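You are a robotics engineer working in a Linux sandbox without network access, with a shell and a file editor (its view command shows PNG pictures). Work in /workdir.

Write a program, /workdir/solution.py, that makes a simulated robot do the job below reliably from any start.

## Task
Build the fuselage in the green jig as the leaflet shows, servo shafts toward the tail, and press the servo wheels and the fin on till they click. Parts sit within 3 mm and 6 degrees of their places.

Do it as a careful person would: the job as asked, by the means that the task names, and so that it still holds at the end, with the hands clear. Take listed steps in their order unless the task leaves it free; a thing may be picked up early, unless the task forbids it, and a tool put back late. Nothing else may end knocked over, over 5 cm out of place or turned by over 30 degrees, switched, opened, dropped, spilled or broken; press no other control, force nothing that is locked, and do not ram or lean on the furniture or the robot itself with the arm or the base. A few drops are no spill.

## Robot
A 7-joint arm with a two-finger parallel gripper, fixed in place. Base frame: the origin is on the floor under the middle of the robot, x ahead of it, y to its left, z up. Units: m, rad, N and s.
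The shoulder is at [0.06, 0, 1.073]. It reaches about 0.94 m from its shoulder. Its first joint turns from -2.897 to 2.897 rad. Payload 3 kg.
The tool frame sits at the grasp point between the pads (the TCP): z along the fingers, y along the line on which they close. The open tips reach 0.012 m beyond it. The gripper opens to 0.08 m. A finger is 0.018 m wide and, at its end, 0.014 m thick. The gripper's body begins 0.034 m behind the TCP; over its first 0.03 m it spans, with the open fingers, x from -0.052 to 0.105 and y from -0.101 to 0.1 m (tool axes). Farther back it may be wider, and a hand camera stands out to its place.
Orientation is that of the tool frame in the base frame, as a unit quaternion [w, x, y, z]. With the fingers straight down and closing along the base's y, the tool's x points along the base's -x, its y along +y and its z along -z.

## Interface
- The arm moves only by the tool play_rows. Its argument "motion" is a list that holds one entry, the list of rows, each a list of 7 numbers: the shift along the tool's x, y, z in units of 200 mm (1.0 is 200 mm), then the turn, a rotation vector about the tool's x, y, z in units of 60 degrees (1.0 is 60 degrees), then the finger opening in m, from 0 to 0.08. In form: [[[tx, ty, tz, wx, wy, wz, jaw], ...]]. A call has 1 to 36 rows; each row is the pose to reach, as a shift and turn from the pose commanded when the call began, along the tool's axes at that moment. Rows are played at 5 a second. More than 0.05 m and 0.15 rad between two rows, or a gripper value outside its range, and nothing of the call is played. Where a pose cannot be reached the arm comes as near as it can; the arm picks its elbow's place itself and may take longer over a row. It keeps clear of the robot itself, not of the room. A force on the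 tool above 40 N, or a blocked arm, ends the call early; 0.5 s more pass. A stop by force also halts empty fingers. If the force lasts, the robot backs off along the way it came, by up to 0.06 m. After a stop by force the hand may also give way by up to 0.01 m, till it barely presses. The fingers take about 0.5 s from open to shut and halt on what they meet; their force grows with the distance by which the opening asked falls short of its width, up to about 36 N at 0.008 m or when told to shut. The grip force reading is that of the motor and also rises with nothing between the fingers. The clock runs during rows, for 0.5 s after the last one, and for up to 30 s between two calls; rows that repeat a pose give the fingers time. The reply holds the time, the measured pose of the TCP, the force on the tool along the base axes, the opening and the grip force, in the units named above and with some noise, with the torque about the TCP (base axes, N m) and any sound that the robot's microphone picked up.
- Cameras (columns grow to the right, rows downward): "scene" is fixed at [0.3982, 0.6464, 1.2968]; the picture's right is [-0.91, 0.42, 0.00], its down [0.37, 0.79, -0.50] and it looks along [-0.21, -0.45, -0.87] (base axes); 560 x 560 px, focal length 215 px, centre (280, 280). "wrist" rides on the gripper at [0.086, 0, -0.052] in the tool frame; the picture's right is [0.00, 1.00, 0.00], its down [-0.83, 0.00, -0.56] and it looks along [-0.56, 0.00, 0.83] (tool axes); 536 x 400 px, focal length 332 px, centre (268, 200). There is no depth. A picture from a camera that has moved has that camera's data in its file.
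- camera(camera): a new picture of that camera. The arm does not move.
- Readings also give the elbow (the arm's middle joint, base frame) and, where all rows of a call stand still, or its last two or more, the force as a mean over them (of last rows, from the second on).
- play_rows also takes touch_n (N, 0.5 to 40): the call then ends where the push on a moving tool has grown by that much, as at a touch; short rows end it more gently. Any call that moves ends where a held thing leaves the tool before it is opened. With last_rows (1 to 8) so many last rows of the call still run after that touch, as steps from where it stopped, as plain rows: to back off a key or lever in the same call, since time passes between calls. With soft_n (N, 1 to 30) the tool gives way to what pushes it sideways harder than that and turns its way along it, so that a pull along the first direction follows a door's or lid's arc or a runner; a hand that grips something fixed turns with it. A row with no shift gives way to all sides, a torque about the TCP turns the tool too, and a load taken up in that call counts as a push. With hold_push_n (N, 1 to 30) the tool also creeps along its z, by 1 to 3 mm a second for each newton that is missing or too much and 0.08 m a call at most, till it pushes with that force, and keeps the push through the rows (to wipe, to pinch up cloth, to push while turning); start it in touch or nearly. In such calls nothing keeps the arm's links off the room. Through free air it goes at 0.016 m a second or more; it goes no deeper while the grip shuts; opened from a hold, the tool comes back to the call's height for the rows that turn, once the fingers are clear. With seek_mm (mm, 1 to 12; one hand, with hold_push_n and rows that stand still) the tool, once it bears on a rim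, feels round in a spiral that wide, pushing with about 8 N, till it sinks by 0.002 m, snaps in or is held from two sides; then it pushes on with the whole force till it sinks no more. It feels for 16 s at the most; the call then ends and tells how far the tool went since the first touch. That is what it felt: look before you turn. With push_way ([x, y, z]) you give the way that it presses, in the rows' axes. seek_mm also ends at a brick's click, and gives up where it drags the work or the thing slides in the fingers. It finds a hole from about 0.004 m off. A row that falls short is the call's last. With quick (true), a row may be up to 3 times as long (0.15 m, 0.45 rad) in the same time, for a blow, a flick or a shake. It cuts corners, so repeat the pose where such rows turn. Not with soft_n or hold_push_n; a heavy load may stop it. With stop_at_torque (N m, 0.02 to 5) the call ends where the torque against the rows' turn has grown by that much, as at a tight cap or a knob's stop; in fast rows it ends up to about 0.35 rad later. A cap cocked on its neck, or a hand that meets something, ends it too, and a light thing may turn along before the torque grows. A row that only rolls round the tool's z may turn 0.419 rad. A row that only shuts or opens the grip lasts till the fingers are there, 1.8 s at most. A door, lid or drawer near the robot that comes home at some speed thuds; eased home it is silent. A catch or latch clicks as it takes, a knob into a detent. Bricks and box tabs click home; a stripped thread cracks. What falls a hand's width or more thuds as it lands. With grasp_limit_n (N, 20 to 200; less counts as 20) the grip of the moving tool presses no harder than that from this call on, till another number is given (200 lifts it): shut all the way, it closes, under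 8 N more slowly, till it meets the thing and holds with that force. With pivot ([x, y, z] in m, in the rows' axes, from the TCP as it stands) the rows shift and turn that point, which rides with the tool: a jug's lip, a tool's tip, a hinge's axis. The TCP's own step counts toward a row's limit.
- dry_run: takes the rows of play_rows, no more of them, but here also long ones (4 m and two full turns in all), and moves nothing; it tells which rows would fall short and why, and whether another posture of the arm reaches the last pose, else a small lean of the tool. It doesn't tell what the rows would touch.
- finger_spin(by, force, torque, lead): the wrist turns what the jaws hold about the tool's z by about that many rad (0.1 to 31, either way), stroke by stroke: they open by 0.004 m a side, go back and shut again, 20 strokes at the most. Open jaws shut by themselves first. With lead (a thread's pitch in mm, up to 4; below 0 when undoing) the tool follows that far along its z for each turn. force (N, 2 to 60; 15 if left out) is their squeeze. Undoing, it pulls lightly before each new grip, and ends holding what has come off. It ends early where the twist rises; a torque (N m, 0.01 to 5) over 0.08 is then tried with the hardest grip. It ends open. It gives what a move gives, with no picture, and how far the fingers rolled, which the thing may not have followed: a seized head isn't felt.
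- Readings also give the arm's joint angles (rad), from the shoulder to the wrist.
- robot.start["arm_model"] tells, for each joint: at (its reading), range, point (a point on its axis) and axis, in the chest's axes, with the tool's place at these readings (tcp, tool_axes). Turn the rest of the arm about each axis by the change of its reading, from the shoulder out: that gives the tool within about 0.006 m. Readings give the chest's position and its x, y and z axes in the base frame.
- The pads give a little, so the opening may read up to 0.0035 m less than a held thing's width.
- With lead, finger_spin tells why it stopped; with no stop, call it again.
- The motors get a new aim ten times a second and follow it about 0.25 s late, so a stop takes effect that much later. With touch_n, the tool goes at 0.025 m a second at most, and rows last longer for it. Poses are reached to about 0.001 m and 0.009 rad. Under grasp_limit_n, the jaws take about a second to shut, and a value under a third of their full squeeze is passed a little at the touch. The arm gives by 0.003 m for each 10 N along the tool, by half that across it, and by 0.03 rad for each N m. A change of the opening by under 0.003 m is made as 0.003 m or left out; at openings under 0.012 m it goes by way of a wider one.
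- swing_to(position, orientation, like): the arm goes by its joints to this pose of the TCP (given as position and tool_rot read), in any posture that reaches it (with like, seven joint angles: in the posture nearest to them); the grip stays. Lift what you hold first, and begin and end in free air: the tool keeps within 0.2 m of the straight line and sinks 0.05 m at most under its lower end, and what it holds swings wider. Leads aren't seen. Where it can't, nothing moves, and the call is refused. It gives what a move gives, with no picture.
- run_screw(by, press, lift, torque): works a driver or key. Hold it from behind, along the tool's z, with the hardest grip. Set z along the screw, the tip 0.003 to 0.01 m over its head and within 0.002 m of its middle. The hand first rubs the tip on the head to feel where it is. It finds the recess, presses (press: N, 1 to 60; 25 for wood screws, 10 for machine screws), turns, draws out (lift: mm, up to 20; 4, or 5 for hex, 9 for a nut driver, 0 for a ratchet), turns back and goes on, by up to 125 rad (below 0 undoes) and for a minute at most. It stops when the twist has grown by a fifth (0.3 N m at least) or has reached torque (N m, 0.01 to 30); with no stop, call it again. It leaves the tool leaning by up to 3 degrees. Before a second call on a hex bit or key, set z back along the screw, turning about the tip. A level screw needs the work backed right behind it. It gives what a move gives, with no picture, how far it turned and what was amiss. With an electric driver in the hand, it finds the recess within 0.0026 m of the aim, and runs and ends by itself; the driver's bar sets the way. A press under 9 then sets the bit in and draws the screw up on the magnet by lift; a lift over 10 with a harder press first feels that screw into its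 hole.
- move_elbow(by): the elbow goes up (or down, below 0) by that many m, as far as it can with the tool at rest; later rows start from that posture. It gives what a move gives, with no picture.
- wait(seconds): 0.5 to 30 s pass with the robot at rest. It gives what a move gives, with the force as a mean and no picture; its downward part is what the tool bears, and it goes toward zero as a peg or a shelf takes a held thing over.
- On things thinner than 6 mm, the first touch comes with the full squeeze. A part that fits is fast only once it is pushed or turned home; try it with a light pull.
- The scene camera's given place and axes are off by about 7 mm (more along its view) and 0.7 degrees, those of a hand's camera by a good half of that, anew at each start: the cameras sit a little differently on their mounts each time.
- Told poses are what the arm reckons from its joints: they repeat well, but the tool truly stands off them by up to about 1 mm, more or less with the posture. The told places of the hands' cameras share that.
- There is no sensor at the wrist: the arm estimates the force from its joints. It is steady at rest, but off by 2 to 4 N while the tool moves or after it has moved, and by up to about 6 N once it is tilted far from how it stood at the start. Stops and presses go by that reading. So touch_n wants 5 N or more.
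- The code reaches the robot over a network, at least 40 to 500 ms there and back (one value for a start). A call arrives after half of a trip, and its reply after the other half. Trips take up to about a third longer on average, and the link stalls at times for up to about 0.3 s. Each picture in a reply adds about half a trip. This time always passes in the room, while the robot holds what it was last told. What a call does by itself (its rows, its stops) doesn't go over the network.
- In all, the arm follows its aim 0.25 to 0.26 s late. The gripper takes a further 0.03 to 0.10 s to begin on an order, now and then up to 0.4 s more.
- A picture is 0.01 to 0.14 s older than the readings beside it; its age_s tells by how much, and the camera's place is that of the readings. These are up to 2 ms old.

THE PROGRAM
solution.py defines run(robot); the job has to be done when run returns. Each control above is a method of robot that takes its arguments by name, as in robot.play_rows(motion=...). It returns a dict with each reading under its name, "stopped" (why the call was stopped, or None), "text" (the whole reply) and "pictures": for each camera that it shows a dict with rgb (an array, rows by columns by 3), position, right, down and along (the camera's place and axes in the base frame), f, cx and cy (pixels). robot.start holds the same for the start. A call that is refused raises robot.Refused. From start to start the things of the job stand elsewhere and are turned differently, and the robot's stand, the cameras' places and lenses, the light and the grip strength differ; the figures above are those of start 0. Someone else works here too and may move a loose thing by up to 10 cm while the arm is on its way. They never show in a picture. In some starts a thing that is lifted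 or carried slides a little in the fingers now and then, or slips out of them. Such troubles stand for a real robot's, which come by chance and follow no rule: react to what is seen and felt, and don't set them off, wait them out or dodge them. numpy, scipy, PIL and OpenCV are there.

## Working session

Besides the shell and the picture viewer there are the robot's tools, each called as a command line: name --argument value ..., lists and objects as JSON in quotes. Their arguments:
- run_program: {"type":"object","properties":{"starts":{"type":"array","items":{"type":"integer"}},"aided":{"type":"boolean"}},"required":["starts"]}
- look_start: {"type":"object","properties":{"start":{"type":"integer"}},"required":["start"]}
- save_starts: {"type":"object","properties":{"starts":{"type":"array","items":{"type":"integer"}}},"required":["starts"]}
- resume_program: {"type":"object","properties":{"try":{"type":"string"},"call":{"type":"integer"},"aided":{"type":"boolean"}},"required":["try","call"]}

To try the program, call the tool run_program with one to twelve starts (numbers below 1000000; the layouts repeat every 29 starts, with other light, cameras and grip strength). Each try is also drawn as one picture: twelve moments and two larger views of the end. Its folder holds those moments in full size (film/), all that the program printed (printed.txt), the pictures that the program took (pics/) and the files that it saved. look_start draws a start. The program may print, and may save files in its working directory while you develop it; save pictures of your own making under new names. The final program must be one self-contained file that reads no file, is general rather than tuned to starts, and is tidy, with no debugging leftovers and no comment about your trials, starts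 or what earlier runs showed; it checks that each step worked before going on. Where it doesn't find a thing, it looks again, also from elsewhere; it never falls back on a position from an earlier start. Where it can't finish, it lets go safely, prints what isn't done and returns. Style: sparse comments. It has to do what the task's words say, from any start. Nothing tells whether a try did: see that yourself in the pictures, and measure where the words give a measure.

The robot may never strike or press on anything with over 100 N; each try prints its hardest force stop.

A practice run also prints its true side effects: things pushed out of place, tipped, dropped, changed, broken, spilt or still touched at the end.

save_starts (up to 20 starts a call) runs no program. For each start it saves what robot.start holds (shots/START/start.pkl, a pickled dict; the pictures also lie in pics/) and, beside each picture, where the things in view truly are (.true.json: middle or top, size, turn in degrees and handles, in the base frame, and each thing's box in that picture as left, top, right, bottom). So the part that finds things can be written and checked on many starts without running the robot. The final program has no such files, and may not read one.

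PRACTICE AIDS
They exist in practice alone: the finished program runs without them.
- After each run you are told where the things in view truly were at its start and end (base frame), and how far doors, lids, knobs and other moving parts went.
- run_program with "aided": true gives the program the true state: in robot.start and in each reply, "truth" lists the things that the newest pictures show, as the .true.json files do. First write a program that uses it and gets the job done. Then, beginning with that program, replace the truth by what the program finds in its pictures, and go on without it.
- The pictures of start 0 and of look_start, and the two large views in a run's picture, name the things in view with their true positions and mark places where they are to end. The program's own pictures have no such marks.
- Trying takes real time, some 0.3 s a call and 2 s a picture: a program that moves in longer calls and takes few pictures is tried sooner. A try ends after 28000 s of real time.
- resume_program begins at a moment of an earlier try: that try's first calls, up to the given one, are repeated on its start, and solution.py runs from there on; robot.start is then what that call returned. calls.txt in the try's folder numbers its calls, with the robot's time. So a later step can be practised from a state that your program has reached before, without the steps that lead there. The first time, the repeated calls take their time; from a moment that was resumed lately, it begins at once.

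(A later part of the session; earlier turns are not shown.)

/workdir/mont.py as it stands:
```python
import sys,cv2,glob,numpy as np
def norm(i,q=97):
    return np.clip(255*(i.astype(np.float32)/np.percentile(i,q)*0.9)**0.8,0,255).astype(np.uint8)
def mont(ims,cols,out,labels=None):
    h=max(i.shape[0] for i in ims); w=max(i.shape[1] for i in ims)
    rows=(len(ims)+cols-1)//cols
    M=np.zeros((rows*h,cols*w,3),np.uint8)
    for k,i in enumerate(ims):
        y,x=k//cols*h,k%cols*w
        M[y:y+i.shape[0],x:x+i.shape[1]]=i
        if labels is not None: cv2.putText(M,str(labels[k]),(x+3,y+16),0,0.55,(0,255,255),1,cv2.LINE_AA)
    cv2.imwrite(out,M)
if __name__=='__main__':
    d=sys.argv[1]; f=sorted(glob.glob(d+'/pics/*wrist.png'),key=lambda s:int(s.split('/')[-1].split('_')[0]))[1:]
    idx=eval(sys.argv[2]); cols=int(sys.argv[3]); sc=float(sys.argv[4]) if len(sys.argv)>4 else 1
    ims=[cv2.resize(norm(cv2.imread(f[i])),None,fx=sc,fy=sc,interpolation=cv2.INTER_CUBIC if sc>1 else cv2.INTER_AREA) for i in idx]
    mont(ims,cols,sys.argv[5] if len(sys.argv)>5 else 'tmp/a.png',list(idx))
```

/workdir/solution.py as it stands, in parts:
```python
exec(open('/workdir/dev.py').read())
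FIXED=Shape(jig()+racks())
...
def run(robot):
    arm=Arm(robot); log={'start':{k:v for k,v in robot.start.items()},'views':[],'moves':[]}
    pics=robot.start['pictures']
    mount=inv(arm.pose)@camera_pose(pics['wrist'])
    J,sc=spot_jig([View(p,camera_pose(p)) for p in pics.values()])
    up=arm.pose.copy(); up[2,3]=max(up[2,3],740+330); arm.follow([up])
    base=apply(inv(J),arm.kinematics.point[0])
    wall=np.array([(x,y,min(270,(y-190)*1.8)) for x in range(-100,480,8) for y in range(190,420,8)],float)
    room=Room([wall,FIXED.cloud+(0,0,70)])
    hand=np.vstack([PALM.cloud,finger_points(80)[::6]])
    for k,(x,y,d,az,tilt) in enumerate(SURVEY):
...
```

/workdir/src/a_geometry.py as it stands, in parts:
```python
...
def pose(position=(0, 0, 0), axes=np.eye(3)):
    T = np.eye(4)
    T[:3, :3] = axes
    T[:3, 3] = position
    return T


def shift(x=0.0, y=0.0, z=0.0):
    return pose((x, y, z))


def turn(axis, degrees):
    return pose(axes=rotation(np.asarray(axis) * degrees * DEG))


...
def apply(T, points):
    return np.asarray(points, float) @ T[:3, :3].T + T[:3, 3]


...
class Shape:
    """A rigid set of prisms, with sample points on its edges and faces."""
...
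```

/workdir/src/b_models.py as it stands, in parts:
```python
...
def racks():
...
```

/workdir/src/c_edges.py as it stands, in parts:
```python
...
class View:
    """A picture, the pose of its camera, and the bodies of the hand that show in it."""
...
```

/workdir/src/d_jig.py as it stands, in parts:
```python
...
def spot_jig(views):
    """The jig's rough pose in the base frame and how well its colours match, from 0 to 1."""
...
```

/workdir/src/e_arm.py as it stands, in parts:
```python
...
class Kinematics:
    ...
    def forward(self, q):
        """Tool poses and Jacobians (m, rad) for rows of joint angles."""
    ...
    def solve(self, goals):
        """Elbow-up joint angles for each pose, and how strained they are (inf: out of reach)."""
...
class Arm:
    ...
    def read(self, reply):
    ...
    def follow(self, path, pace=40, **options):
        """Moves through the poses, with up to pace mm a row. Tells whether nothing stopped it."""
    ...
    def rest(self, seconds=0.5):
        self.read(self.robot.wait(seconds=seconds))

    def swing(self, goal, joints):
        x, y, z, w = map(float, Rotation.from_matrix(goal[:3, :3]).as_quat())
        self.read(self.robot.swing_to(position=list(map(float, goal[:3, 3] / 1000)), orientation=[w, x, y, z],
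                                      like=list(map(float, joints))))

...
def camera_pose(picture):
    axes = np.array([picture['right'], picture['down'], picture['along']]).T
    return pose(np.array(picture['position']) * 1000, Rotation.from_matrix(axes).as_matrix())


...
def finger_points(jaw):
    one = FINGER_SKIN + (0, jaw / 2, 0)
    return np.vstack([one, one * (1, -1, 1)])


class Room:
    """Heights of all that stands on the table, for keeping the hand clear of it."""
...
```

run_program --starts '[0,1,2]' --aided true

```text
start 0: the program ran to its end; ended at 33 s after 24 calls; force stops 0; side effects: none; picture: runs/009_start0/film.png
truly, at the start (base frame, m): forked former middle [0.221, 0.783, 0.781], turned 45.0 degrees; firewall middle [0.3, 0.704, 0.772], turned 45.0 degrees; low former middle [0.379, 0.625, 0.768], turned 45.0 degrees; window former middle [0.459, 0.545, 0.781], turned 45.0 degrees; nose hatch middle [0.719, 0.49, 0.754], turned 98.0 degrees; wing dowel middle [0.362, 0.323, 0.759], turned 45.0 degrees; wing dowel middle [0.391, 0.351, 0.759], turned 45.0 degrees; fuselage side middle [0.1, 0.475, 0.779], turned -45.0 degrees; fuselage side middle [0.132, 0.507, 0.779], turned -45.0 degrees; tail boom middle [0.15, 0.644, 0.77], turned -52.0 degrees; tailplane middle [0.317, 0.277, 0.754], turned 45.0 degrees; micro servo middle [0.595, 0.43, 0.756], turned -158.0 degrees; micro servo middle [0.467, 0.083, 0.756], turned -54.0 degrees; small battery middle [0.393, 0.163, 0.751], turned 133.0 degrees; receiver middle [0.506, 0.473, 0.761], turned -62.0 degrees; servo plate middle [0.575, 0.316, 0.753], turned 58.0 degrees
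truly, at the end (base frame, m): forked former middle [0.221, 0.783, 0.781], turned 45.0 degrees; firewall middle [0.3, 0.704, 0.772], turned 45.0 degrees; low former middle [0.379, 0.625, 0.768], turned 45.0 degrees; window former middle [0.459, 0.545, 0.781], turned 45.0 degrees; nose hatch middle [0.719, 0.49, 0.754], turned 98.0 degrees; wing dowel middle [0.362, 0.323, 0.759], turned 45.0 degrees; wing dowel middle [0.391, 0.351, 0.759], turned 45.0 degrees; fuselage side middle [0.1, 0.475, 0.779], turned -45.0 degrees; fuselage side middle [0.132, 0.507, 0.779], turned -45.0 degrees; tail boom middle [0.15, 0.644, 0.77], turned -52.0 degrees; tailplane middle [0.317, 0.277, 0.754], turned 45.0 degrees; micro servo middle [0.595, 0.43, 0.756], turned -158.0 degrees; micro servo middle [0.467, 0.083, 0.756], turned -54.0 degrees; small battery middle [0.393, 0.163, 0.751], turned 133.0 degrees; receiver middle [0.506, 0.473, 0.761], turned -62.0 degrees; servo plate middle [0.575, 0.316, 0.753], turned 58.0 degrees
0 (0, 0, 0) strain 0.00 err 0.63 0.28 | 0.53 0.26 dq [-0.03  0.    0.04 -0.01 -0.01  0.01  0.01] t 2.8 real 2.3
0.59167534 clock: 6.8
position: [0.3163, 0.5187, 1.0799]
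tool_rot: [-0.181, -0.516, 0.83, -0.111]
wrist_force: [-0.8, 0.1, 1.8]
moment: [-0.05, -0.1, 0.0]
width: 0.08
grasp_force: 0.1
joint angles: [1.082, 0.377, 0.037, 1.487, -0.01, 1.707, 0.007]
elbow: [0.1481, 0.1721, 1.336]
chest position: [-0.0001, 0.0, 1.0728]
chest axes: [[1.0, -0.0001, 0.0], [0.0001, 1.0, 0.0001], [0.0, -0.0001, 1.0]]
1 (0, 0, 0) strain 0.00 err 0.57 0.32 | 1.05 0.30 dq [-0.05  0.    0.05 -0.   -0.01  0.    0.01] t 3.6 real 1.6
2 (0, 10, 0) strain 0.10 err 0.53 0.21 | 1.44 0.17 dq [-0.03  0.    0.06 -0.   -0.04 -0.    0.01] t 2.7 real 1.7
3 (0, 0, 0) strain 0.00 err 0.34 0.24 | 0.40 0.13 dq [ 0.01 -0.   -0.01  0.    0.   -0.   -0.  ] t 2.1 real 1.3
4 (0, 0, 0) strain 0.00 err 0.56 0.38 | 1.18 0.33 dq [-0.07 -0.    0.07 -0.   -0.01  0.   -0.  ] t 2.2 real 1.5
5 (0, 0, 0) strain 0.00 err 0.86 0.27 | 0.38 0.25 dq [ 0.03 -0.   -0.03  0.   -0.02 -0.    0.01] t 3.4 real 1.9
6 (0, 0, 0) strain 0.00 err 0.50 0.22 | 1.09 0.23 dq [ 0.02 -0.   -0.03  0.    0.01 -0.   -0.01] t 2.8 real 1.5
7 (0, 0, 0) strain 0.00 err 0.56 0.24 | 0.91 0.32 dq [ 0.    0.   -0.   -0.    0.    0.01  0.  ] t 1.8 real 1.3
8 (0, 0, 0) strain 0.00 err 0.73 0.06 | 1.05 0.22 dq [-0.01  0.    0.02  0.   -0.01 -0.    0.01] t 2.1 real 1.4
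9 (0, 0, 0) strain 0.00 err 0.28 0.19 | 1.37 0.27 dq [ 0.02 -0.   -0.01  0.   -0.   -0.01  0.  ] t 2.8 real 1.6
10 (0, 0, 0) strain 0.00 err 0.45 0.26 | 1.05 0.32 dq [-0.04 -0.    0.05 -0.   -0.    0.   -0.  ] t 2.7 real 1.8

start 1: the program ran to its end; ended at 43 s after 24 calls; force stops 0; side effects: none; picture: runs/009_start1/film.png
truly, at the start (base frame, m): forked former middle [0.292, 0.641, 0.781], turned 45.0 degrees; firewall middle [0.371, 0.562, 0.772], turned 45.0 degrees; low former middle [0.45, 0.483, 0.768], turned 45.0 degrees; window former middle [0.53, 0.404, 0.781], turned 45.0 degrees; nose hatch middle [0.77, 0.432, 0.754], turned -78.0 degrees; wing dowel middle [0.433, 0.181, 0.759], turned 45.0 degrees; wing dowel middle [0.461, 0.21, 0.759], turned 45.0 degrees; fuselage side middle [0.171, 0.334, 0.779], turned -45.0 degrees; fuselage side middle [0.203, 0.366, 0.779], turned -45.0 degrees; tail boom middle [0.229, 0.503, 0.771], turned 112.0 degrees; tailplane middle [0.387, 0.136, 0.754], turned 45.0 degrees; micro servo middle [0.479, 0.06, 0.759], turned -62.0 degrees; micro servo middle [0.509, 0.144, 0.756], turned -127.0 degrees; small battery middle [0.601, 0.155, 0.76], turned 27.0 degrees; receiver middle [0.681, 0.093, 0.765], turned -129.0 degrees; servo plate middle [0.413, 0.111, 0.757], turned -123.0 degrees
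truly, at the end (base frame, m): forked former middle [0.292, 0.641, 0.781], turned 45.0 degrees; firewall middle [0.371, 0.562, 0.772], turned 45.0 degrees; low former middle [0.45, 0.483, 0.768], turned 45.0 degrees; window former middle [0.53, 0.404, 0.781], turned 45.0 degrees; nose hatch middle [0.77, 0.432, 0.754], turned -78.0 degrees; wing dowel middle [0.433, 0.181, 0.759], turned 45.0 degrees; wing dowel middle [0.461, 0.21, 0.759], turned 45.0 degrees; fuselage side middle [0.171, 0.334, 0.779], turned -45.0 degrees; fuselage side middle [0.203, 0.366, 0.779], turned -45.0 degrees; tail boom middle [0.229, 0.503, 0.771], turned 112.0 degrees; tailplane middle [0.387, 0.136, 0.754], turned 45.0 degrees; micro servo middle [0.479, 0.06, 0.759], turned -62.0 degrees; micro servo middle [0.509, 0.144, 0.756], turned -127.0 degrees; small battery middle [0.601, 0.155, 0.76], turned 27.0 degrees; receiver middle [0.681, 0.093, 0.765], turned -129.0 degrees; servo plate middle [0.413, 0.111, 0.757], turned -123.0 degrees
0 (0, 0, 0) strain 0.00 err 0.45 0.27 | 1.14 0.08 dq [ 0.06 -0.   -0.06  0.    0.01 -0.   -0.01] t 2.9 real 2.5
0.5517168 clock: 7.2
position: [0.3786, 0.3885, 1.0795]
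tool_rot: [-0.19, -0.419, 0.883, -0.089]
wrist_force: [-2.9, -2.0, -2.0]
moment: [-0.07, -0.02, 0.29]
width: 0.0801
grasp_force: 0.1
joint angles: [0.942, 0.124, -0.061, 1.843, 0.009, 1.597, -0.007]
elbow: [0.1352, 0.0949, 1.3758]
chest position: [0.0001, 0.0, 1.0731]
chest axes: [[1.0, 0.0, 0.0], [0.0, 1.0, 0.0], [0.0, 0.0, 1.0]]
1 (0, 0, 0) strain 0.00 err 0.36 0.21 | 0.55 0.18 dq [-0.07 -0.    0.07  0.    0.01 -0.   -0.01] t 4.5 real 1.8
2 (0, 0, 0) strain 0.00 err 0.24 0.22 | 1.38 0.11 dq [-0.02 -0.    0.03  0.   -0.01 -0.    0.01] t 3.9 real 2.2
3 (0, 0, 0) strain 0.00 err 0.54 0.19 | 0.45 0.20 dq [-0.01 -0.    0.01  0.   -0.   -0.    0.  ] t 3.0 real 1.5
4 (0, 0, 0) strain 0.00 err 0.81 0.31 | 1.17 0.15 dq [-0.1  -0.    0.1   0.    0.01 -0.01 -0.01] t 3.1 real 1.8
5 (0, 0, 0) strain 0.00 err 0.48 0.21 | 0.55 0.17 dq [ 0.01 -0.   -0.01  0.   -0.   -0.    0.  ] t 4.2 real 2.1
6 (0, 0, 0) strain 0.00 err 0.67 0.28 | 0.89 0.33 dq [ 0.03  0.   -0.03 -0.    0.01  0.   -0.  ] t 3.6 real 1.8
7 (0, 0, 0) strain 0.00 err 0.60 0.24 | 0.53 0.20 dq [-0.01  0.    0.01 -0.   -0.01  0.01  0.  ] t 2.8 real 1.5
8 (0, 0, 0) strain 0.00 err 0.77 0.27 | 1.05 0.09 dq [-0.01 -0.    0.02  0.   -0.01  0.    0.  ] t 2.8 real 1.5
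9 (0, 0, 0) strain 0.00 err 0.84 0.21 | 0.68 0.29 dq [ 0.02  0.   -0.02 -0.    0.    0.   -0.01] t 3.4 real 2.0
10 (0, 0, 0) strain 0.50 err 0.57 0.20 | 0.77 0.22 dq [-0.02 -0.    0.03  0.    0.02 -0.   -0.02] t 3.6 real 2.1

start 2: the program ran to its end; ended at 37 s after 24 calls; force stops 0; side effects: none; picture: runs/009_start2/film.png
truly, at the start (base frame, m): forked former middle [0.362, 0.641, 0.781], turned 45.0 degrees; firewall middle [0.442, 0.562, 0.772], turned 45.0 degrees; low former middle [0.521, 0.483, 0.768], turned 45.0 degrees; window former middle [0.6, 0.404, 0.781], turned 45.0 degrees; nose hatch middle [0.724, 0.32, 0.754], turned 129.0 degrees; wing dowel middle [0.504, 0.182, 0.759], turned 45.0 degrees; wing dowel middle [0.532, 0.21, 0.759], turned 45.0 degrees; fuselage side middle [0.243, 0.332, 0.779], turned -45.0 degrees; fuselage side middle [0.294, 0.376, 0.777], turned -42.0 degrees; tail boom middle [0.558, 0.529, 0.754], turned -39.0 degrees; tailplane middle [0.458, 0.136, 0.754], turned 45.0 degrees; micro servo middle [0.428, 0.264, 0.756], turned 65.0 degrees; micro servo middle [0.712, 0.24, 0.756], turned 137.0 degrees; small battery middle [0.711, 0.11, 0.76], turned -52.0 degrees; receiver middle [0.833, 0.404, 0.761], turned -90.0 degrees; servo plate middle [0.501, 0.088, 0.757], turned -23.0 degrees
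truly, at the end (base frame, m): forked former middle [0.362, 0.641, 0.781], turned 45.0 degrees; firewall middle [0.442, 0.562, 0.772], turned 45.0 degrees; low former middle [0.521, 0.483, 0.768], turned 45.0 degrees; window former middle [0.6, 0.404, 0.781], turned 45.0 degrees; nose hatch middle [0.724, 0.32, 0.754], turned 129.0 degrees; wing dowel middle [0.504, 0.182, 0.759], turned 45.0 degrees; wing dowel middle [0.532, 0.21, 0.759], turned 45.0 degrees; fuselage side middle [0.243, 0.332, 0.779], turned -45.0 degrees; fuselage side middle [0.294, 0.376, 0.777], turned -42.0 degrees; tail boom middle [0.558, 0.529, 0.754], turned -39.0 degrees; tailplane middle [0.458, 0.136, 0.754], turned 45.0 degrees; micro servo middle [0.428, 0.264, 0.756], turned 65.0 degrees; micro servo middle [0.712, 0.24, 0.756], turned 137.0 degrees; small battery middle [0.711, 0.11, 0.76], turned -52.0 degrees; receiver middle [0.833, 0.404, 0.761], turned -90.0 degrees; servo plate middle [0.501, 0.088, 0.757], turned -23.0 degrees
0 (0, 0, 0) strain 0.00 err 0.64 0.42 | 0.71 0.26 dq [-0.    0.    0.   -0.    0.    0.   -0.01] t 2.0 real 2.1
0.59941924 clock: 5.9
position: [0.4427, 0.3594, 1.0806]
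tool_rot: [-0.196, -0.363, 0.908, -0.075]
wrist_force: [0.0, 0.9, -1.2]
moment: [-0.25, -0.17, -0.07]
width: 0.08
grasp_force: 0.1
joint angles: [0.752, 0.195, 0.002, 1.745, 0.002, 1.625, -0.007]
elbow: [0.1639, 0.0969, 1.367]
chest position: [0.0001, -0.0, 1.073]
chest axes: [[1.0, 0.0, 0.0001], [0.0, 1.0, 0.0], [-0.0001, 0.0, 1.0]]
1 (0, 0, 0) strain 0.00 err 0.22 0.08 | 0.70 0.08 dq [-0.05  0.    0.05 -0.    0.    0.   -0.  ] t 4.0 real 1.8
2 (0, 0, 0) strain 0.02 err 0.20 0.08 | 0.94 0.10 dq [-0.01  0.    0.02 -0.   -0.01  0.    0.01] t 3.6 real 2.4
3 (0, 0, 0) strain 0.00 err 0.59 0.19 | 0.51 0.22 dq [-0.01  0.    0.02 -0.   -0.01  0.    0.  ] t 2.3 real 1.4
4 (0, 0, 0) strain 0.00 err 0.59 0.22 | 1.46 0.27 dq [-0.1  -0.    0.1   0.   -0.   -0.    0.01] t 2.6 real 1.5
5 (0, 0, 0) strain 0.00 err 0.42 0.20 | 0.51 0.13 dq [ 0.05 -0.   -0.05  0.   -0.    0.    0.  ] t 3.7 real 2.0
6 (0, 0, 0) strain 0.00 err 0.24 0.20 | 0.39 0.15 dq [ 0.01  0.   -0.02  0.    0.01 -0.   -0.01] t 3.0 real 1.7
7 (0, 0, 0) strain 0.00 err 0.46 0.07 | 0.67 0.17 dq [ 0.01  0.   -0.01 -0.    0.01  0.   -0.01] t 2.9 real 1.6
8 (0, 10, 0) strain 0.00 err 0.70 0.07 | 1.14 0.03 dq [-0.02  0.    0.02 -0.   -0.01  0.    0.01] t 2.2 real 1.5
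9 (0, 0, 0) strain 0.00 err 0.36 0.24 | 0.80 0.34 dq [-0.02  0.    0.02 -0.   -0.    0.    0.  ] t 3.4 real 1.8
10 (0, 0, 0) strain 0.01 err 0.84 0.18 | 0.64 0.20 dq [-0.04  0.    0.04 -0.    0.02  0.   -0.01] t 3.1 real 2.0
```

```bash
cd /workdir; ls -la --time-style=full-iso runs/*_start[012]/log.pkl
```

```text
-rw-r--r-- 1 agent agent 8695433 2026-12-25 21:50:10.371136717 +0000 runs/009_start0/log.pkl
-rw-r--r-- 1 agent agent 8695417 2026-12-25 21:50:11.058569986 +0000 runs/009_start1/log.pkl
-rw-r--r-- 1 agent agent 8695425 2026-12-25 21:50:10.894510196 +0000 runs/009_start2/log.pkl
```

```bash
cd /workdir; cat > tmp/sv.py <<'E'
exec(open('/workdir/dev.py').read())
FIXED=Shape(jig()+racks())
def camera_toward(target, distance, azimuth, tilt):
    axes = turn(EZ, azimuth) @ turn(EY, tilt) @ pose(axes=np.array([-EY, -EX, -EZ]).T)
    return pose(target) @ axes @ shift(z=-distance)
SURVEY=[(235,0,430,0,10),(0,-110,340,-35,25),(-40,110,380,20,15),(200,150,380,-20,25),(230,-120,330,50,8),(450,-100,330,-55,35),(600,-110,330,10,5),
        (600,120,360,-25,30),(430,190,380,10,20),(520,0,330,60,35),(150,0,330,0,45)]
def run(robot):
    arm=Arm(robot); log={'start':{k:v for k,v in robot.start.items()},'views':[],'close':[]}
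    pics=robot.start['pictures']
    mount=inv(arm.pose)@camera_pose(pics['wrist'])
    J,sc=spot_jig([View(p,camera_pose(p)) for p in pics.values()])
    up=arm.pose.copy(); up[2,3]=max(up[2,3],740+330); arm.follow([up])
    wall=np.array([(x,y,min(270,(y-190)*1.8)) for x in range(-100,480,8) for y in range(190,420,8)],float)
    room=Room([wall,np.array([(x,y,80) for x in range(-300,700,20) for y in range(-260,330,20)],float)])
    hand=np.vstack([PALM.cloud,finger_points(80)[::6]])
    T=[]
    def shot(x,y,z,d,az,tilt,m=12):
        base=apply(inv(J),arm.kinematics.point[0])
        a0=math.atan2(base[1]-y,base[0]-x)/DEG
        opts=[(da,dt,dd) for da in range(-60,61,15) for dt in (-15,0,10,20,30) for dd in (0,40)]
        P=np.array([camera_toward((x,y,z),d+dd,a0+az+da,tilt+dt)@inv(mount) for da,dt,dd in opts])
        q,strain=arm.kinematics.solve(J@P)
        cost=strain+np.array([abs(da)/60+abs(dt)/25+dd/100 for da,dt,dd in opts])+np.where(room.gap(P,hand,12)>15,0,np.inf)
        for lift in range(4):
            for i in np.argsort(cost)[:8]:
                if not np.isfinite(cost[i]): continue
                path=inv(J)@arm.kinematics.forward(np.linspace(arm.joints,q[i],25))[0]
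                if room.gap(path[1:],hand,12).min()>8: break
            else:
                arm.follow([shift(z=40)@arm.pose]); continue
            break
        else: print('no path',x,y); return
        try: arm.swing(J@P[i],q[i])
        except robot.Refused as e: print('refused',e); return
        if arm.stopped: print(arm.stopped)
        arm.rest(0.5)
        r=robot.camera(camera='wrist'); p=r['pictures']['wrist']
        for t in r.get('truth',[]):
            if not any(u['name']==t['name'] and np.linalg.norm(np.subtract(u['centre'],t['centre']))<0.004 for u in T): T.append(t)
        return arm.pose,p,r.get('truth')
    for k,(x,y,d,az,tilt) in enumerate(SURVEY):
        v=shot(x,y,0,d,az,tilt)
        if v: log['views'].append(v)
        if k==0: J,sc=spot_jig([View(v[1],camera_pose(v[1]))])
    for t in list(T):
        if any(n in t['name'] for n in ('battery','receiver','servo','hatch','boom')):
            c=apply(inv(J),np.array(t['centre'])*1000)
            log['close'].append((t,[shot(*c,190,az,tilt) for az,tilt in ((-35,35),(35,22))]))
    log['J']=J; log['mount']=mount; log['things']=T
    pickle.dump(log,open('log.pkl','wb'))
E
cp tmp/sv.py solution.py
```

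```text
(no output)
```

run_program --starts '[29,30,31,32,33,34,35,36,37,38]' --aided true

```text
start 29: the program ran to its end; ended at 119 s after 82 calls; force stops 0; side effects: none; picture: runs/010_start29/film.png
truly, at the start (base frame, m): forked former middle [0.221, 0.783, 0.781], turned 45.0 degrees; firewall middle [0.3, 0.704, 0.772], turned 45.0 degrees; low former middle [0.379, 0.625, 0.768], turned 45.0 degrees; window former middle [0.459, 0.545, 0.781], turned 45.0 degrees; nose hatch middle [0.719, 0.49, 0.754], turned 98.0 degrees; wing dowel middle [0.362, 0.323, 0.759], turned 45.0 degrees; wing dowel middle [0.391, 0.351, 0.759], turned 45.0 degrees; fuselage side middle [0.1, 0.475, 0.779], turned -45.0 degrees; fuselage side middle [0.132, 0.507, 0.779], turned -45.0 degrees; tail boom middle [0.15, 0.644, 0.77], turned -52.0 degrees; tailplane middle [0.317, 0.277, 0.754], turned 45.0 degrees; micro servo middle [0.595, 0.43, 0.756], turned -158.0 degrees; micro servo middle [0.467, 0.083, 0.756], turned -54.0 degrees; small battery middle [0.393, 0.163, 0.751], turned 133.0 degrees; receiver middle [0.506, 0.473, 0.761], turned -62.0 degrees; servo plate middle [0.575, 0.316, 0.753], turned 58.0 degrees
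truly, at the end (base frame, m): forked former middle [0.221, 0.783, 0.781], turned 45.0 degrees; firewall middle [0.3, 0.704, 0.772], turned 45.0 degrees; low former middle [0.379, 0.625, 0.768], turned 45.0 degrees; window former middle [0.459, 0.545, 0.781], turned 45.0 degrees; nose hatch middle [0.719, 0.49, 0.754], turned 98.0 degrees; wing dowel middle [0.362, 0.323, 0.759], turned 45.0 degrees; wing dowel middle [0.391, 0.351, 0.759], turned 45.0 degrees; fuselage side middle [0.1, 0.475, 0.779], turned -45.0 degrees; fuselage side middle [0.132, 0.507, 0.779], turned -45.0 degrees; tail boom middle [0.15, 0.644, 0.77], turned -52.0 degrees; tailplane middle [0.317, 0.277, 0.754], turned 45.0 degrees; micro servo middle [0.595, 0.43, 0.756], turned -158.0 degrees; micro servo middle [0.467, 0.083, 0.756], turned -54.0 degrees; small battery middle [0.393, 0.163, 0.751], turned 133.0 degrees; receiver middle [0.506, 0.473, 0.761], turned -62.0 degrees; servo plate middle [0.575, 0.316, 0.753], turned 58.0 degrees

start 30: the program ran to its end; ended at 97 s after 76 calls; force stops 0; side effects: none; picture: runs/010_start30/film.png
truly, at the start (base frame, m): forked former middle [0.292, 0.641, 0.781], turned 45.0 degrees; firewall middle [0.371, 0.562, 0.772], turned 45.0 degrees; low former middle [0.45, 0.483, 0.768], turned 45.0 degrees; window former middle [0.529, 0.404, 0.781], turned 45.0 degrees; nose hatch middle [0.77, 0.432, 0.754], turned -78.0 degrees; wing dowel middle [0.433, 0.182, 0.759], turned 45.0 degrees; wing dowel middle [0.461, 0.21, 0.759], turned 45.0 degrees; fuselage side middle [0.171, 0.334, 0.779], turned -45.0 degrees; fuselage side middle [0.203, 0.366, 0.779], turned -45.0 degrees; tail boom middle [0.229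, 0.503, 0.771], turned 112.0 degrees; tailplane middle [0.387, 0.136, 0.754], turned 45.0 degrees; micro servo middle [0.479, 0.06, 0.759], turned -62.0 degrees; micro servo middle [0.508, 0.144, 0.756], turned -127.0 degrees; small battery middle [0.601, 0.155, 0.76], turned 27.0 degrees; receiver middle [0.681, 0.093, 0.765], turned -129.0 degrees; servo plate middle [0.413, 0.111, 0.757], turned -123.0 degrees
truly, at the end (base frame, m): forked former middle [0.292, 0.641, 0.781], turned 45.0 degrees; firewall middle [0.371, 0.562, 0.772], turned 45.0 degrees; low former middle [0.45, 0.483, 0.768], turned 45.0 degrees; window former middle [0.529, 0.404, 0.781], turned 45.0 degrees; nose hatch middle [0.77, 0.432, 0.754], turned -78.0 degrees; wing dowel middle [0.433, 0.182, 0.759], turned 45.0 degrees; wing dowel middle [0.461, 0.21, 0.759], turned 45.0 degrees; fuselage side middle [0.171, 0.334, 0.779], turned -45.0 degrees; fuselage side middle [0.203, 0.366, 0.779], turned -45.0 degrees; tail boom middle [0.229, 0.503, 0.771], turned 112.0 degrees; tailplane middle [0.387, 0.136, 0.754], turned 45.0 degrees; micro servo middle [0.479, 0.06, 0.759], turned -62.0 degrees; micro servo middle [0.508, 0.144, 0.756], turned -127.0 degrees; small battery middle [0.601, 0.155, 0.76], turned 27.0 degrees; receiver middle [0.681, 0.093, 0.765], turned -129.0 degrees; servo plate middle [0.413, 0.111, 0.757], turned -123.0 degrees

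start 31: the program ran to its end; ended at 117 s after 76 calls; force stops 0; side effects: none; picture: runs/010_start31/film.png
truly, at the start (base frame, m): forked former middle [0.362, 0.641, 0.781], turned 45.0 degrees; firewall middle [0.442, 0.562, 0.772], turned 45.0 degrees; low former middle [0.521, 0.483, 0.768], turned 45.0 degrees; window former middle [0.6, 0.404, 0.781], turned 45.0 degrees; nose hatch middle [0.724, 0.32, 0.754], turned 129.0 degrees; wing dowel middle [0.504, 0.182, 0.759], turned 45.0 degrees; wing dowel middle [0.532, 0.21, 0.759], turned 45.0 degrees; fuselage side middle [0.243, 0.332, 0.779], turned -45.0 degrees; fuselage side middle [0.294, 0.376, 0.777], turned -42.0 degrees; tail boom middle [0.558, 0.529, 0.754], turned -39.0 degrees; tailplane middle [0.458, 0.136, 0.754], turned 45.0 degrees; micro servo middle [0.428, 0.264, 0.756], turned 65.0 degrees; micro servo middle [0.712, 0.24, 0.756], turned 137.0 degrees; small battery middle [0.711, 0.11, 0.76], turned -52.0 degrees; receiver middle [0.833, 0.404, 0.761], turned -90.0 degrees; servo plate middle [0.501, 0.088, 0.757], turned -23.0 degrees
truly, at the end (base frame, m): nose hatch middle [0.724, 0.32, 0.754], turned 129.0 degrees; wing dowel middle [0.504, 0.182, 0.759], turned 45.0 degrees; wing dowel middle [0.532, 0.21, 0.759], turned 45.0 degrees; fuselage side middle [0.243, 0.332, 0.779], turned -45.0 degrees; fuselage side middle [0.294, 0.376, 0.777], turned -42.0 degrees; tailplane middle [0.458, 0.136, 0.754], turned 45.0 degrees; micro servo middle [0.428, 0.264, 0.756], turned 65.0 degrees; micro servo middle [0.712, 0.24, 0.756], turned 137.0 degrees; small battery middle [0.711, 0.11, 0.76], turned -52.0 degrees; receiver middle [0.833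, 0.404, 0.761], turned -90.0 degrees; servo plate middle [0.501, 0.088, 0.757], turned -23.0 degrees; servo wheel middle [0.656, 0.107, 0.748], turned -38.0 degrees; servo wheel middle [0.616, 0.053, 0.748], turned -26.0 degrees; tail fin middle [0.807, 0.211, 0.785], turned -45.0 degrees

start 32: the program ran to its end; ended at 96 s after 76 calls; force stops 0; side effects: none; picture: runs/010_start32/film.png
truly, at the start (base frame, m): forked former middle [0.221, 0.712, 0.781], turned 45.0 degrees; firewall middle [0.301, 0.633, 0.772], turned 45.0 degrees; low former middle [0.38, 0.554, 0.768], turned 45.0 degrees; window former middle [0.459, 0.474, 0.781], turned 45.0 degrees; nose hatch middle [0.575, 0.433, 0.754], turned -59.0 degrees; wing dowel middle [0.362, 0.252, 0.759], turned 45.0 degrees; wing dowel middle [0.391, 0.28, 0.759], turned 45.0 degrees; fuselage side middle [0.1, 0.404, 0.779], turned -45.0 degrees; fuselage side middle [0.141, 0.438, 0.779], turned -40.0 degrees; tail boom middle [0.254, 0.48, 0.771], turned -36.0 degrees; tailplane middle [0.319, 0.18, 0.754], turned 41.0 degrees; micro servo middle [0.478, -0.018, 0.756], turned 57.0 degrees; micro servo middle [0.523, 0.232, 0.76], turned 2.0 degrees; small battery middle [0.442, 0.025, 0.756], turned 131.0 degrees; receiver middle [0.538, 0.34, 0.761], turned 41.0 degrees; servo plate middle [0.612, 0.19, 0.753], turned -64.0 degrees
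truly, at the end (base frame, m): forked former middle [0.221, 0.712, 0.781], turned 45.0 degrees; firewall middle [0.301, 0.633, 0.772], turned 45.0 degrees; low former middle [0.38, 0.554, 0.768], turned 45.0 degrees; window former middle [0.459, 0.474, 0.781], turned 45.0 degrees; nose hatch middle [0.575, 0.433, 0.754], turned -59.0 degrees; wing dowel middle [0.362, 0.252, 0.759], turned 45.0 degrees; wing dowel middle [0.391, 0.28, 0.759], turned 45.0 degrees; fuselage side middle [0.1, 0.404, 0.779], turned -45.0 degrees; fuselage side middle [0.141, 0.438, 0.779], turned -40.0 degrees; tail boom middle [0.254, 0.48, 0.771], turned -36.0 degrees; tailplane middle [0.319, 0.18, 0.754], turned 41.0 degrees; micro servo middle [0.478, -0.018, 0.756], turned 57.0 degrees; micro servo middle [0.523, 0.232, 0.76], turned 2.0 degrees; small battery middle [0.442, 0.025, 0.756], turned 131.0 degrees; receiver middle [0.538, 0.34, 0.761], turned 41.0 degrees; servo plate middle [0.612, 0.19, 0.753], turned -64.0 degrees

start 33: the program ran to its end; ended at 91 s after 76 calls; force stops 0; side effects: none; picture: runs/010_start33/film.png
truly, at the start (base frame, m): forked former middle [0.257, 0.677, 0.781], turned 45.0 degrees; firewall middle [0.336, 0.598, 0.772], turned 45.0 degrees; low former middle [0.415, 0.518, 0.768], turned 45.0 degrees; window former middle [0.494, 0.439, 0.781], turned 45.0 degrees; nose hatch middle [0.787, 0.353, 0.754], turned -59.0 degrees; wing dowel middle [0.398, 0.217, 0.759], turned 45.0 degrees; wing dowel middle [0.426, 0.245, 0.759], turned 45.0 degrees; fuselage side middle [0.145, 0.381, 0.777], turned -45.0 degrees; fuselage side middle [0.168, 0.401, 0.779], turned -45.0 degrees; tail boom middle [0.205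, 0.441, 0.772], turned -45.0 degrees; tailplane middle [0.352, 0.171, 0.754], turned 45.0 degrees; micro servo middle [0.657, 0.234, 0.76], turned 150.0 degrees; micro servo middle [0.673, 0.178, 0.76], turned -110.0 degrees; small battery middle [0.545, 0.163, 0.76], turned 128.0 degrees; receiver middle [0.644, 0.334, 0.761], turned -24.0 degrees; servo plate middle [0.345, 0.167, 0.757], turned -66.0 degrees
truly, at the end (base frame, m): forked former middle [0.257, 0.677, 0.781], turned 45.0 degrees; firewall middle [0.336, 0.598, 0.772], turned 45.0 degrees; low former middle [0.415, 0.518, 0.768], turned 45.0 degrees; window former middle [0.494, 0.439, 0.781], turned 45.0 degrees; nose hatch middle [0.787, 0.353, 0.754], turned -59.0 degrees; wing dowel middle [0.398, 0.217, 0.759], turned 45.0 degrees; wing dowel middle [0.426, 0.245, 0.759], turned 45.0 degrees; fuselage side middle [0.145, 0.381, 0.777], turned -45.0 degrees; fuselage side middle [0.168, 0.401, 0.779], turned -45.0 degrees; tail boom middle [0.205, 0.441, 0.772], turned -45.0 degrees; tailplane middle [0.352, 0.171, 0.754], turned 45.0 degrees; micro servo middle [0.657, 0.234, 0.76], turned 150.0 degrees; micro servo middle [0.673, 0.178, 0.76], turned -110.0 degrees; small battery middle [0.545, 0.163, 0.76], turned 128.0 degrees; receiver middle [0.644, 0.334, 0.761], turned -24.0 degrees; servo plate middle [0.345, 0.167, 0.757], turned -66.0 degrees

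start 34: the program ran to its end; ended at 140 s after 88 calls; force stops 0; side effects: none; picture: runs/010_start34/film.png
truly, at the start (base frame, m): forked former middle [0.292, 0.712, 0.781], turned 45.0 degrees; firewall middle [0.371, 0.633, 0.772], turned 45.0 degrees; low former middle [0.45, 0.554, 0.768], turned 45.0 degrees; window former middle [0.53, 0.474, 0.781], turned 45.0 degrees; nose hatch middle [0.662, 0.445, 0.754], turned 61.0 degrees; wing dowel middle [0.433, 0.252, 0.759], turned 45.0 degrees; wing dowel middle [0.461, 0.28, 0.759], turned 45.0 degrees; fuselage side middle [0.187, 0.363, 0.776], turned -42.0 degrees; fuselage side middle [0.176, 0.455, 0.777], turned -33.0 degrees; tail boom middle [0.24, 0.477, 0.772], turned -45.0 degrees; tailplane middle [0.396, 0.19, 0.754], turned 45.0 degrees; micro servo middle [0.812, 0.418, 0.756], turned -144.0 degrees; micro servo middle [0.413, 0.356, 0.756], turned -41.0 degrees; small battery middle [0.782, 0.503, 0.756], turned 142.0 degrees; receiver middle [0.683, 0.273, 0.765], turned -165.0 degrees; servo plate middle [0.625, 0.2, 0.753], turned 32.0 degrees
truly, at the end (base frame, m): forked former middle [0.292, 0.712, 0.781], turned 45.0 degrees; firewall middle [0.371, 0.633, 0.772], turned 45.0 degrees; low former middle [0.45, 0.554, 0.768], turned 45.0 degrees; window former middle [0.53, 0.474, 0.781], turned 45.0 degrees; fuselage side middle [0.187, 0.363, 0.776], turned -42.0 degrees; fuselage side middle [0.176, 0.455, 0.777], turned -33.0 degrees; tail boom middle [0.24, 0.477, 0.772], turned -45.0 degrees; tailplane middle [0.396, 0.19, 0.754], turned 45.0 degrees; receiver middle [0.683, 0.273, 0.765], turned -165.0 degrees; servo plate middle [0.625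, 0.2, 0.753], turned 32.0 degrees; servo wheel middle [0.544, 0.092, 0.748], turned -46.0 degrees; servo wheel middle [0.617, 0.118, 0.748], turned -51.0 degrees; vice jaw middle [0.786, -0.108, 0.751], slid to 0.0 (shut 0.0, open 0.08); vice handle middle [0.79, -0.102, 0.612], turned to 0.0 degrees (shut 0.0, open 7200.0)
truly, parts that move: vice jaw slides from 0 (shut) to 80 (open) mm: 0 at the start, 0 to 0 on the way, 0 at the end; vice handle turns from 0 (shut) to 7200 (open) degrees: 0 at the start, 0 to 0 on the way, 0 at the end

start 35: the program ran to its end; ended at 109 s after 77 calls; force stops 0; side effects: none; picture: runs/010_start35/film.png
truly, at the start (base frame, m): forked former middle [0.221, 0.712, 0.781], turned 45.0 degrees; firewall middle [0.3, 0.633, 0.772], turned 45.0 degrees; low former middle [0.379, 0.554, 0.768], turned 45.0 degrees; window former middle [0.459, 0.475, 0.781], turned 45.0 degrees; nose hatch middle [0.755, 0.368, 0.754], turned 179.0 degrees; wing dowel middle [0.362, 0.252, 0.759], turned 45.0 degrees; wing dowel middle [0.391, 0.281, 0.759], turned 45.0 degrees; fuselage side middle [0.1, 0.405, 0.779], turned -45.0 degrees; fuselage side middle [0.132, 0.436, 0.779], turned -45.0 degrees; tail boom middle [0.17, 0.477, 0.772], turned -45.0 degrees; tailplane middle [0.293, 0.197, 0.754], turned 45.0 degrees; micro servo middle [0.472, 0.403, 0.756], turned -136.0 degrees; micro servo middle [0.629, 0.202, 0.76], turned 141.0 degrees; small battery middle [0.394, 0.069, 0.756], turned -62.0 degrees; receiver middle [0.522, 0.035, 0.763], turned -81.0 degrees; servo plate middle [0.525, 0.214, 0.745], turned -40.0 degrees
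truly, at the end (base frame, m): forked former middle [0.221, 0.712, 0.781], turned 45.0 degrees; firewall middle [0.3, 0.633, 0.772], turned 45.0 degrees; low former middle [0.379, 0.554, 0.768], turned 45.0 degrees; window former middle [0.459, 0.475, 0.781], turned 45.0 degrees; nose hatch middle [0.755, 0.368, 0.754], turned 179.0 degrees; wing dowel middle [0.362, 0.252, 0.759], turned 45.0 degrees; wing dowel middle [0.391, 0.281, 0.759], turned 45.0 degrees; fuselage side middle [0.1, 0.405, 0.779], turned -45.0 degrees; fuselage side middle [0.132, 0.436, 0.779], turned -45.0 degrees; tail boom middle [0.17, 0.477, 0.772], turned -45.0 degrees; tailplane middle [0.293, 0.197, 0.754], turned 45.0 degrees; micro servo middle [0.472, 0.403, 0.756], turned -136.0 degrees; micro servo middle [0.629, 0.202, 0.76], turned 141.0 degrees; small battery middle [0.394, 0.069, 0.756], turned -62.0 degrees; servo plate middle [0.525, 0.214, 0.745], turned -40.0 degrees; servo wheel middle [0.558, 0.134, 0.748], turned -47.0 degrees

start 36: the program ran to its end; ended at 131 s after 88 calls; force stops 0; side effects: none; picture: runs/010_start36/film.png
truly, at the start (base frame, m): forked former middle [0.292, 0.641, 0.781], turned 45.0 degrees; firewall middle [0.371, 0.562, 0.772], turned 45.0 degrees; low former middle [0.45, 0.483, 0.768], turned 45.0 degrees; window former middle [0.529, 0.404, 0.781], turned 45.0 degrees; nose hatch middle [0.624, 0.342, 0.754], turned -45.0 degrees; wing dowel middle [0.433, 0.182, 0.759], turned 45.0 degrees; wing dowel middle [0.461, 0.21, 0.759], turned 45.0 degrees; fuselage side middle [0.171, 0.334, 0.779], turned -45.0 degrees; fuselage side middle [0.203, 0.366, 0.779], turned -45.0 degrees; tail boom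 middle [0.225, 0.502, 0.77], turned -60.0 degrees; tailplane middle [0.388, 0.106, 0.754], turned 43.0 degrees; micro servo middle [0.502, 0.137, 0.756], turned -129.0 degrees; micro servo middle [0.469, -0.011, 0.756], turned -103.0 degrees; small battery middle [0.653, 0.06, 0.76], turned -159.0 degrees; receiver middle [0.818, 0.383, 0.761], turned -40.0 degrees; servo plate middle [0.569, 0.221, 0.757], turned 129.0 degrees
truly, at the end (base frame, m): forked former middle [0.292, 0.641, 0.781], turned 45.0 degrees; firewall middle [0.371, 0.562, 0.772], turned 45.0 degrees; low former middle [0.45, 0.483, 0.768], turned 45.0 degrees; window former middle [0.529, 0.404, 0.781], turned 45.0 degrees; nose hatch middle [0.624, 0.342, 0.754], turned -45.0 degrees; wing dowel middle [0.461, 0.21, 0.759], turned 45.0 degrees; fuselage side middle [0.171, 0.334, 0.779], turned -45.0 degrees; fuselage side middle [0.203, 0.366, 0.779], turned -45.0 degrees; tail boom middle [0.225, 0.502, 0.77], turned -60.0 degrees; tailplane middle [0.388, 0.106, 0.754], turned 43.0 degrees; micro servo middle [0.502, 0.137, 0.756], turned -129.0 degrees; small battery middle [0.653, 0.06, 0.76], turned -159.0 degrees; receiver middle [0.818, 0.383, 0.761], turned -40.0 degrees; servo plate middle [0.569, 0.221, 0.757], turned 129.0 degrees; servo wheel middle [0.578, 0.091, 0.748], turned -67.0 degrees; servo wheel middle [0.618, 0.121, 0.748], turned -36.0 degrees
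truly, parts that move: vice jaw slides from 0 (shut) to 80 (open) mm: 0 at the start, 0 to 0 on the way, 0 at the end

start 37: the program ran to its end; ended at 108 s after 76 calls; force stops 0; side effects: none; picture: runs/010_start37/film.png
truly, at the start (base frame, m): forked former middle [0.292, 0.783, 0.781], turned 45.0 degrees; firewall middle [0.371, 0.704, 0.772], turned 45.0 degrees; low former middle [0.45, 0.624, 0.768], turned 45.0 degrees; window former middle [0.53, 0.545, 0.781], turned 45.0 degrees; nose hatch middle [0.639, 0.462, 0.754], turned -59.0 degrees; wing dowel middle [0.433, 0.323, 0.759], turned 45.0 degrees; wing dowel middle [0.461, 0.351, 0.759], turned 45.0 degrees; fuselage side middle [0.171, 0.475, 0.779], turned -45.0 degrees; fuselage side middle [0.203, 0.507, 0.779], turned -45.0 degrees; tail boom middle [0.24, 0.547, 0.772], turned -45.0 degrees; tailplane middle [0.393, 0.261, 0.754], turned 43.0 degrees; micro servo middle [0.639, 0.34, 0.76], turned 167.0 degrees; micro servo middle [0.595, 0.096, 0.746], turned 63.0 degrees; small battery middle [0.779, 0.504, 0.756], turned 31.0 degrees; receiver middle [0.631, 0.224, 0.765], turned 42.0 degrees; servo plate middle [0.585, 0.284, 0.745], turned 88.0 degrees
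truly, at the end (base frame, m): forked former middle [0.292, 0.783, 0.781], turned 45.0 degrees; firewall middle [0.371, 0.704, 0.772], turned 45.0 degrees; low former middle [0.45, 0.624, 0.768], turned 45.0 degrees; window former middle [0.53, 0.545, 0.781], turned 45.0 degrees; nose hatch middle [0.639, 0.462, 0.754], turned -59.0 degrees; wing dowel middle [0.433, 0.323, 0.759], turned 45.0 degrees; wing dowel middle [0.461, 0.351, 0.759], turned 45.0 degrees; fuselage side middle [0.171, 0.475, 0.779], turned -45.0 degrees; fuselage side middle [0.203, 0.507, 0.779], turned -45.0 degrees; tail boom middle [0.24, 0.547, 0.772], turned -45.0 degrees; tailplane middle [0.393, 0.261, 0.754], turned 43.0 degrees; micro servo middle [0.639, 0.34, 0.76], turned 167.0 degrees; micro servo middle [0.595, 0.096, 0.746], turned 63.0 degrees; small battery middle [0.779, 0.504, 0.756], turned 31.0 degrees; receiver middle [0.631, 0.224, 0.765], turned 42.0 degrees; servo plate middle [0.585, 0.284, 0.745], turned 88.0 degrees

start 38: the program ran to its end; ended at 110 s after 91 calls; force stops 0; side effects: none; picture: runs/010_start38/film.png
truly, at the start (base frame, m): forked former middle [0.61, 0.397, 0.781], turned 0.0 degrees; firewall middle [0.61, 0.285, 0.772], turned 0.0 degrees; low former middle [0.61, 0.173, 0.768], turned 0.0 degrees; window former middle [0.61, 0.061, 0.781], turned 0.0 degrees; nose hatch middle [0.728, -0.183, 0.754], turned 147.0 degrees; wing dowel middle [0.385, -0.028, 0.759], turned 0.0 degrees; wing dowel middle [0.425, -0.028, 0.759], turned 0.0 degrees; fuselage side middle [0.279, 0.238, 0.773], turned -86.0 degrees; fuselage side middle [0.329, 0.297, 0.777], turned -86.0 degrees; tail boom middle [0.663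, 0.342, 0.754], turned -99.0 degrees; tailplane middle [0.32, -0.028, 0.754], turned 0.0 degrees; micro servo middle [0.293, -0.218, 0.756], turned -172.0 degrees; micro servo middle [0.281, -0.26, 0.756], turned 34.0 degrees; small battery middle [0.44, -0.143, 0.759], turned 110.0 degrees; receiver middle [0.491, -0.22, 0.765], turned 65.0 degrees; servo plate middle [0.304, -0.095, 0.757], turned 144.0 degrees
truly, at the end (base frame, m): forked former middle [0.61, 0.397, 0.781], turned 0.0 degrees; firewall middle [0.61, 0.285, 0.772], turned 0.0 degrees; nose hatch middle [0.728, -0.183, 0.754], turned 147.0 degrees; wing dowel middle [0.425, -0.028, 0.759], turned 0.0 degrees; fuselage side middle [0.279, 0.238, 0.773], turned -86.0 degrees; fuselage side middle [0.329, 0.297, 0.777], turned -86.0 degrees; tailplane middle [0.32, -0.028, 0.754], turned 0.0 degrees; micro servo middle [0.293, -0.218, 0.756], turned -172.0 degrees; micro servo middle [0.281, -0.26, 0.756], turned 34.0 degrees; small battery middle [0.44, -0.143, 0.759], turned 110.0 degrees; receiver middle [0.491, -0.22, 0.765], turned 65.0 degrees; servo plate middle [0.304, -0.095, 0.757], turned 144.0 degrees; servo wheel middle [0.408, -0.212, 0.748], turned -98.0 degrees; servo wheel middle [0.369, -0.25, 0.748], turned -90.0 degrees; tail fin middle [0.62, -0.222, 0.785], turned -90.0 degrees; vice jaw middle [0.379, -0.533, 0.751], slid to 0.0 (shut 0.0, open 0.08)
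truly, parts that move: vice jaw slides from 0 (shut) to 80 (open) mm: 0 at the start, 0 to 0 on the way, 0 at the end
```

```bash
cd /workdir; ls -la --time-style=full-iso runs/010*/log.pkl | cut -c25-
```

```text
 19032043 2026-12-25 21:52:43.846009275 +0000 runs/010_start29/log.pkl
 17740004 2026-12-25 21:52:13.574008169 +0000 runs/010_start30/log.pkl
 17740008 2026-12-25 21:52:20.954008438 +0000 runs/010_start31/log.pkl
 17739988 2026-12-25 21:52:13.490352768 +0000 runs/010_start32/log.pkl
 17740000 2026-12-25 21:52:32.890008875 +0000 runs/010_start33/log.pkl
 20321578 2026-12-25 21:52:48.110009431 +0000 runs/010_start34/log.pkl
 17740006 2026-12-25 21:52:37.982009061 +0000 runs/010_start35/log.pkl
 20323908 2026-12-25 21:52:29.914008766 +0000 runs/010_start36/log.pkl
 17740005 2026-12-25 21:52:53.370009623 +0000 runs/010_start37/log.pkl
 20324164 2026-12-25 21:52:59.134009834 +0000 runs/010_start38/log.pkl
```

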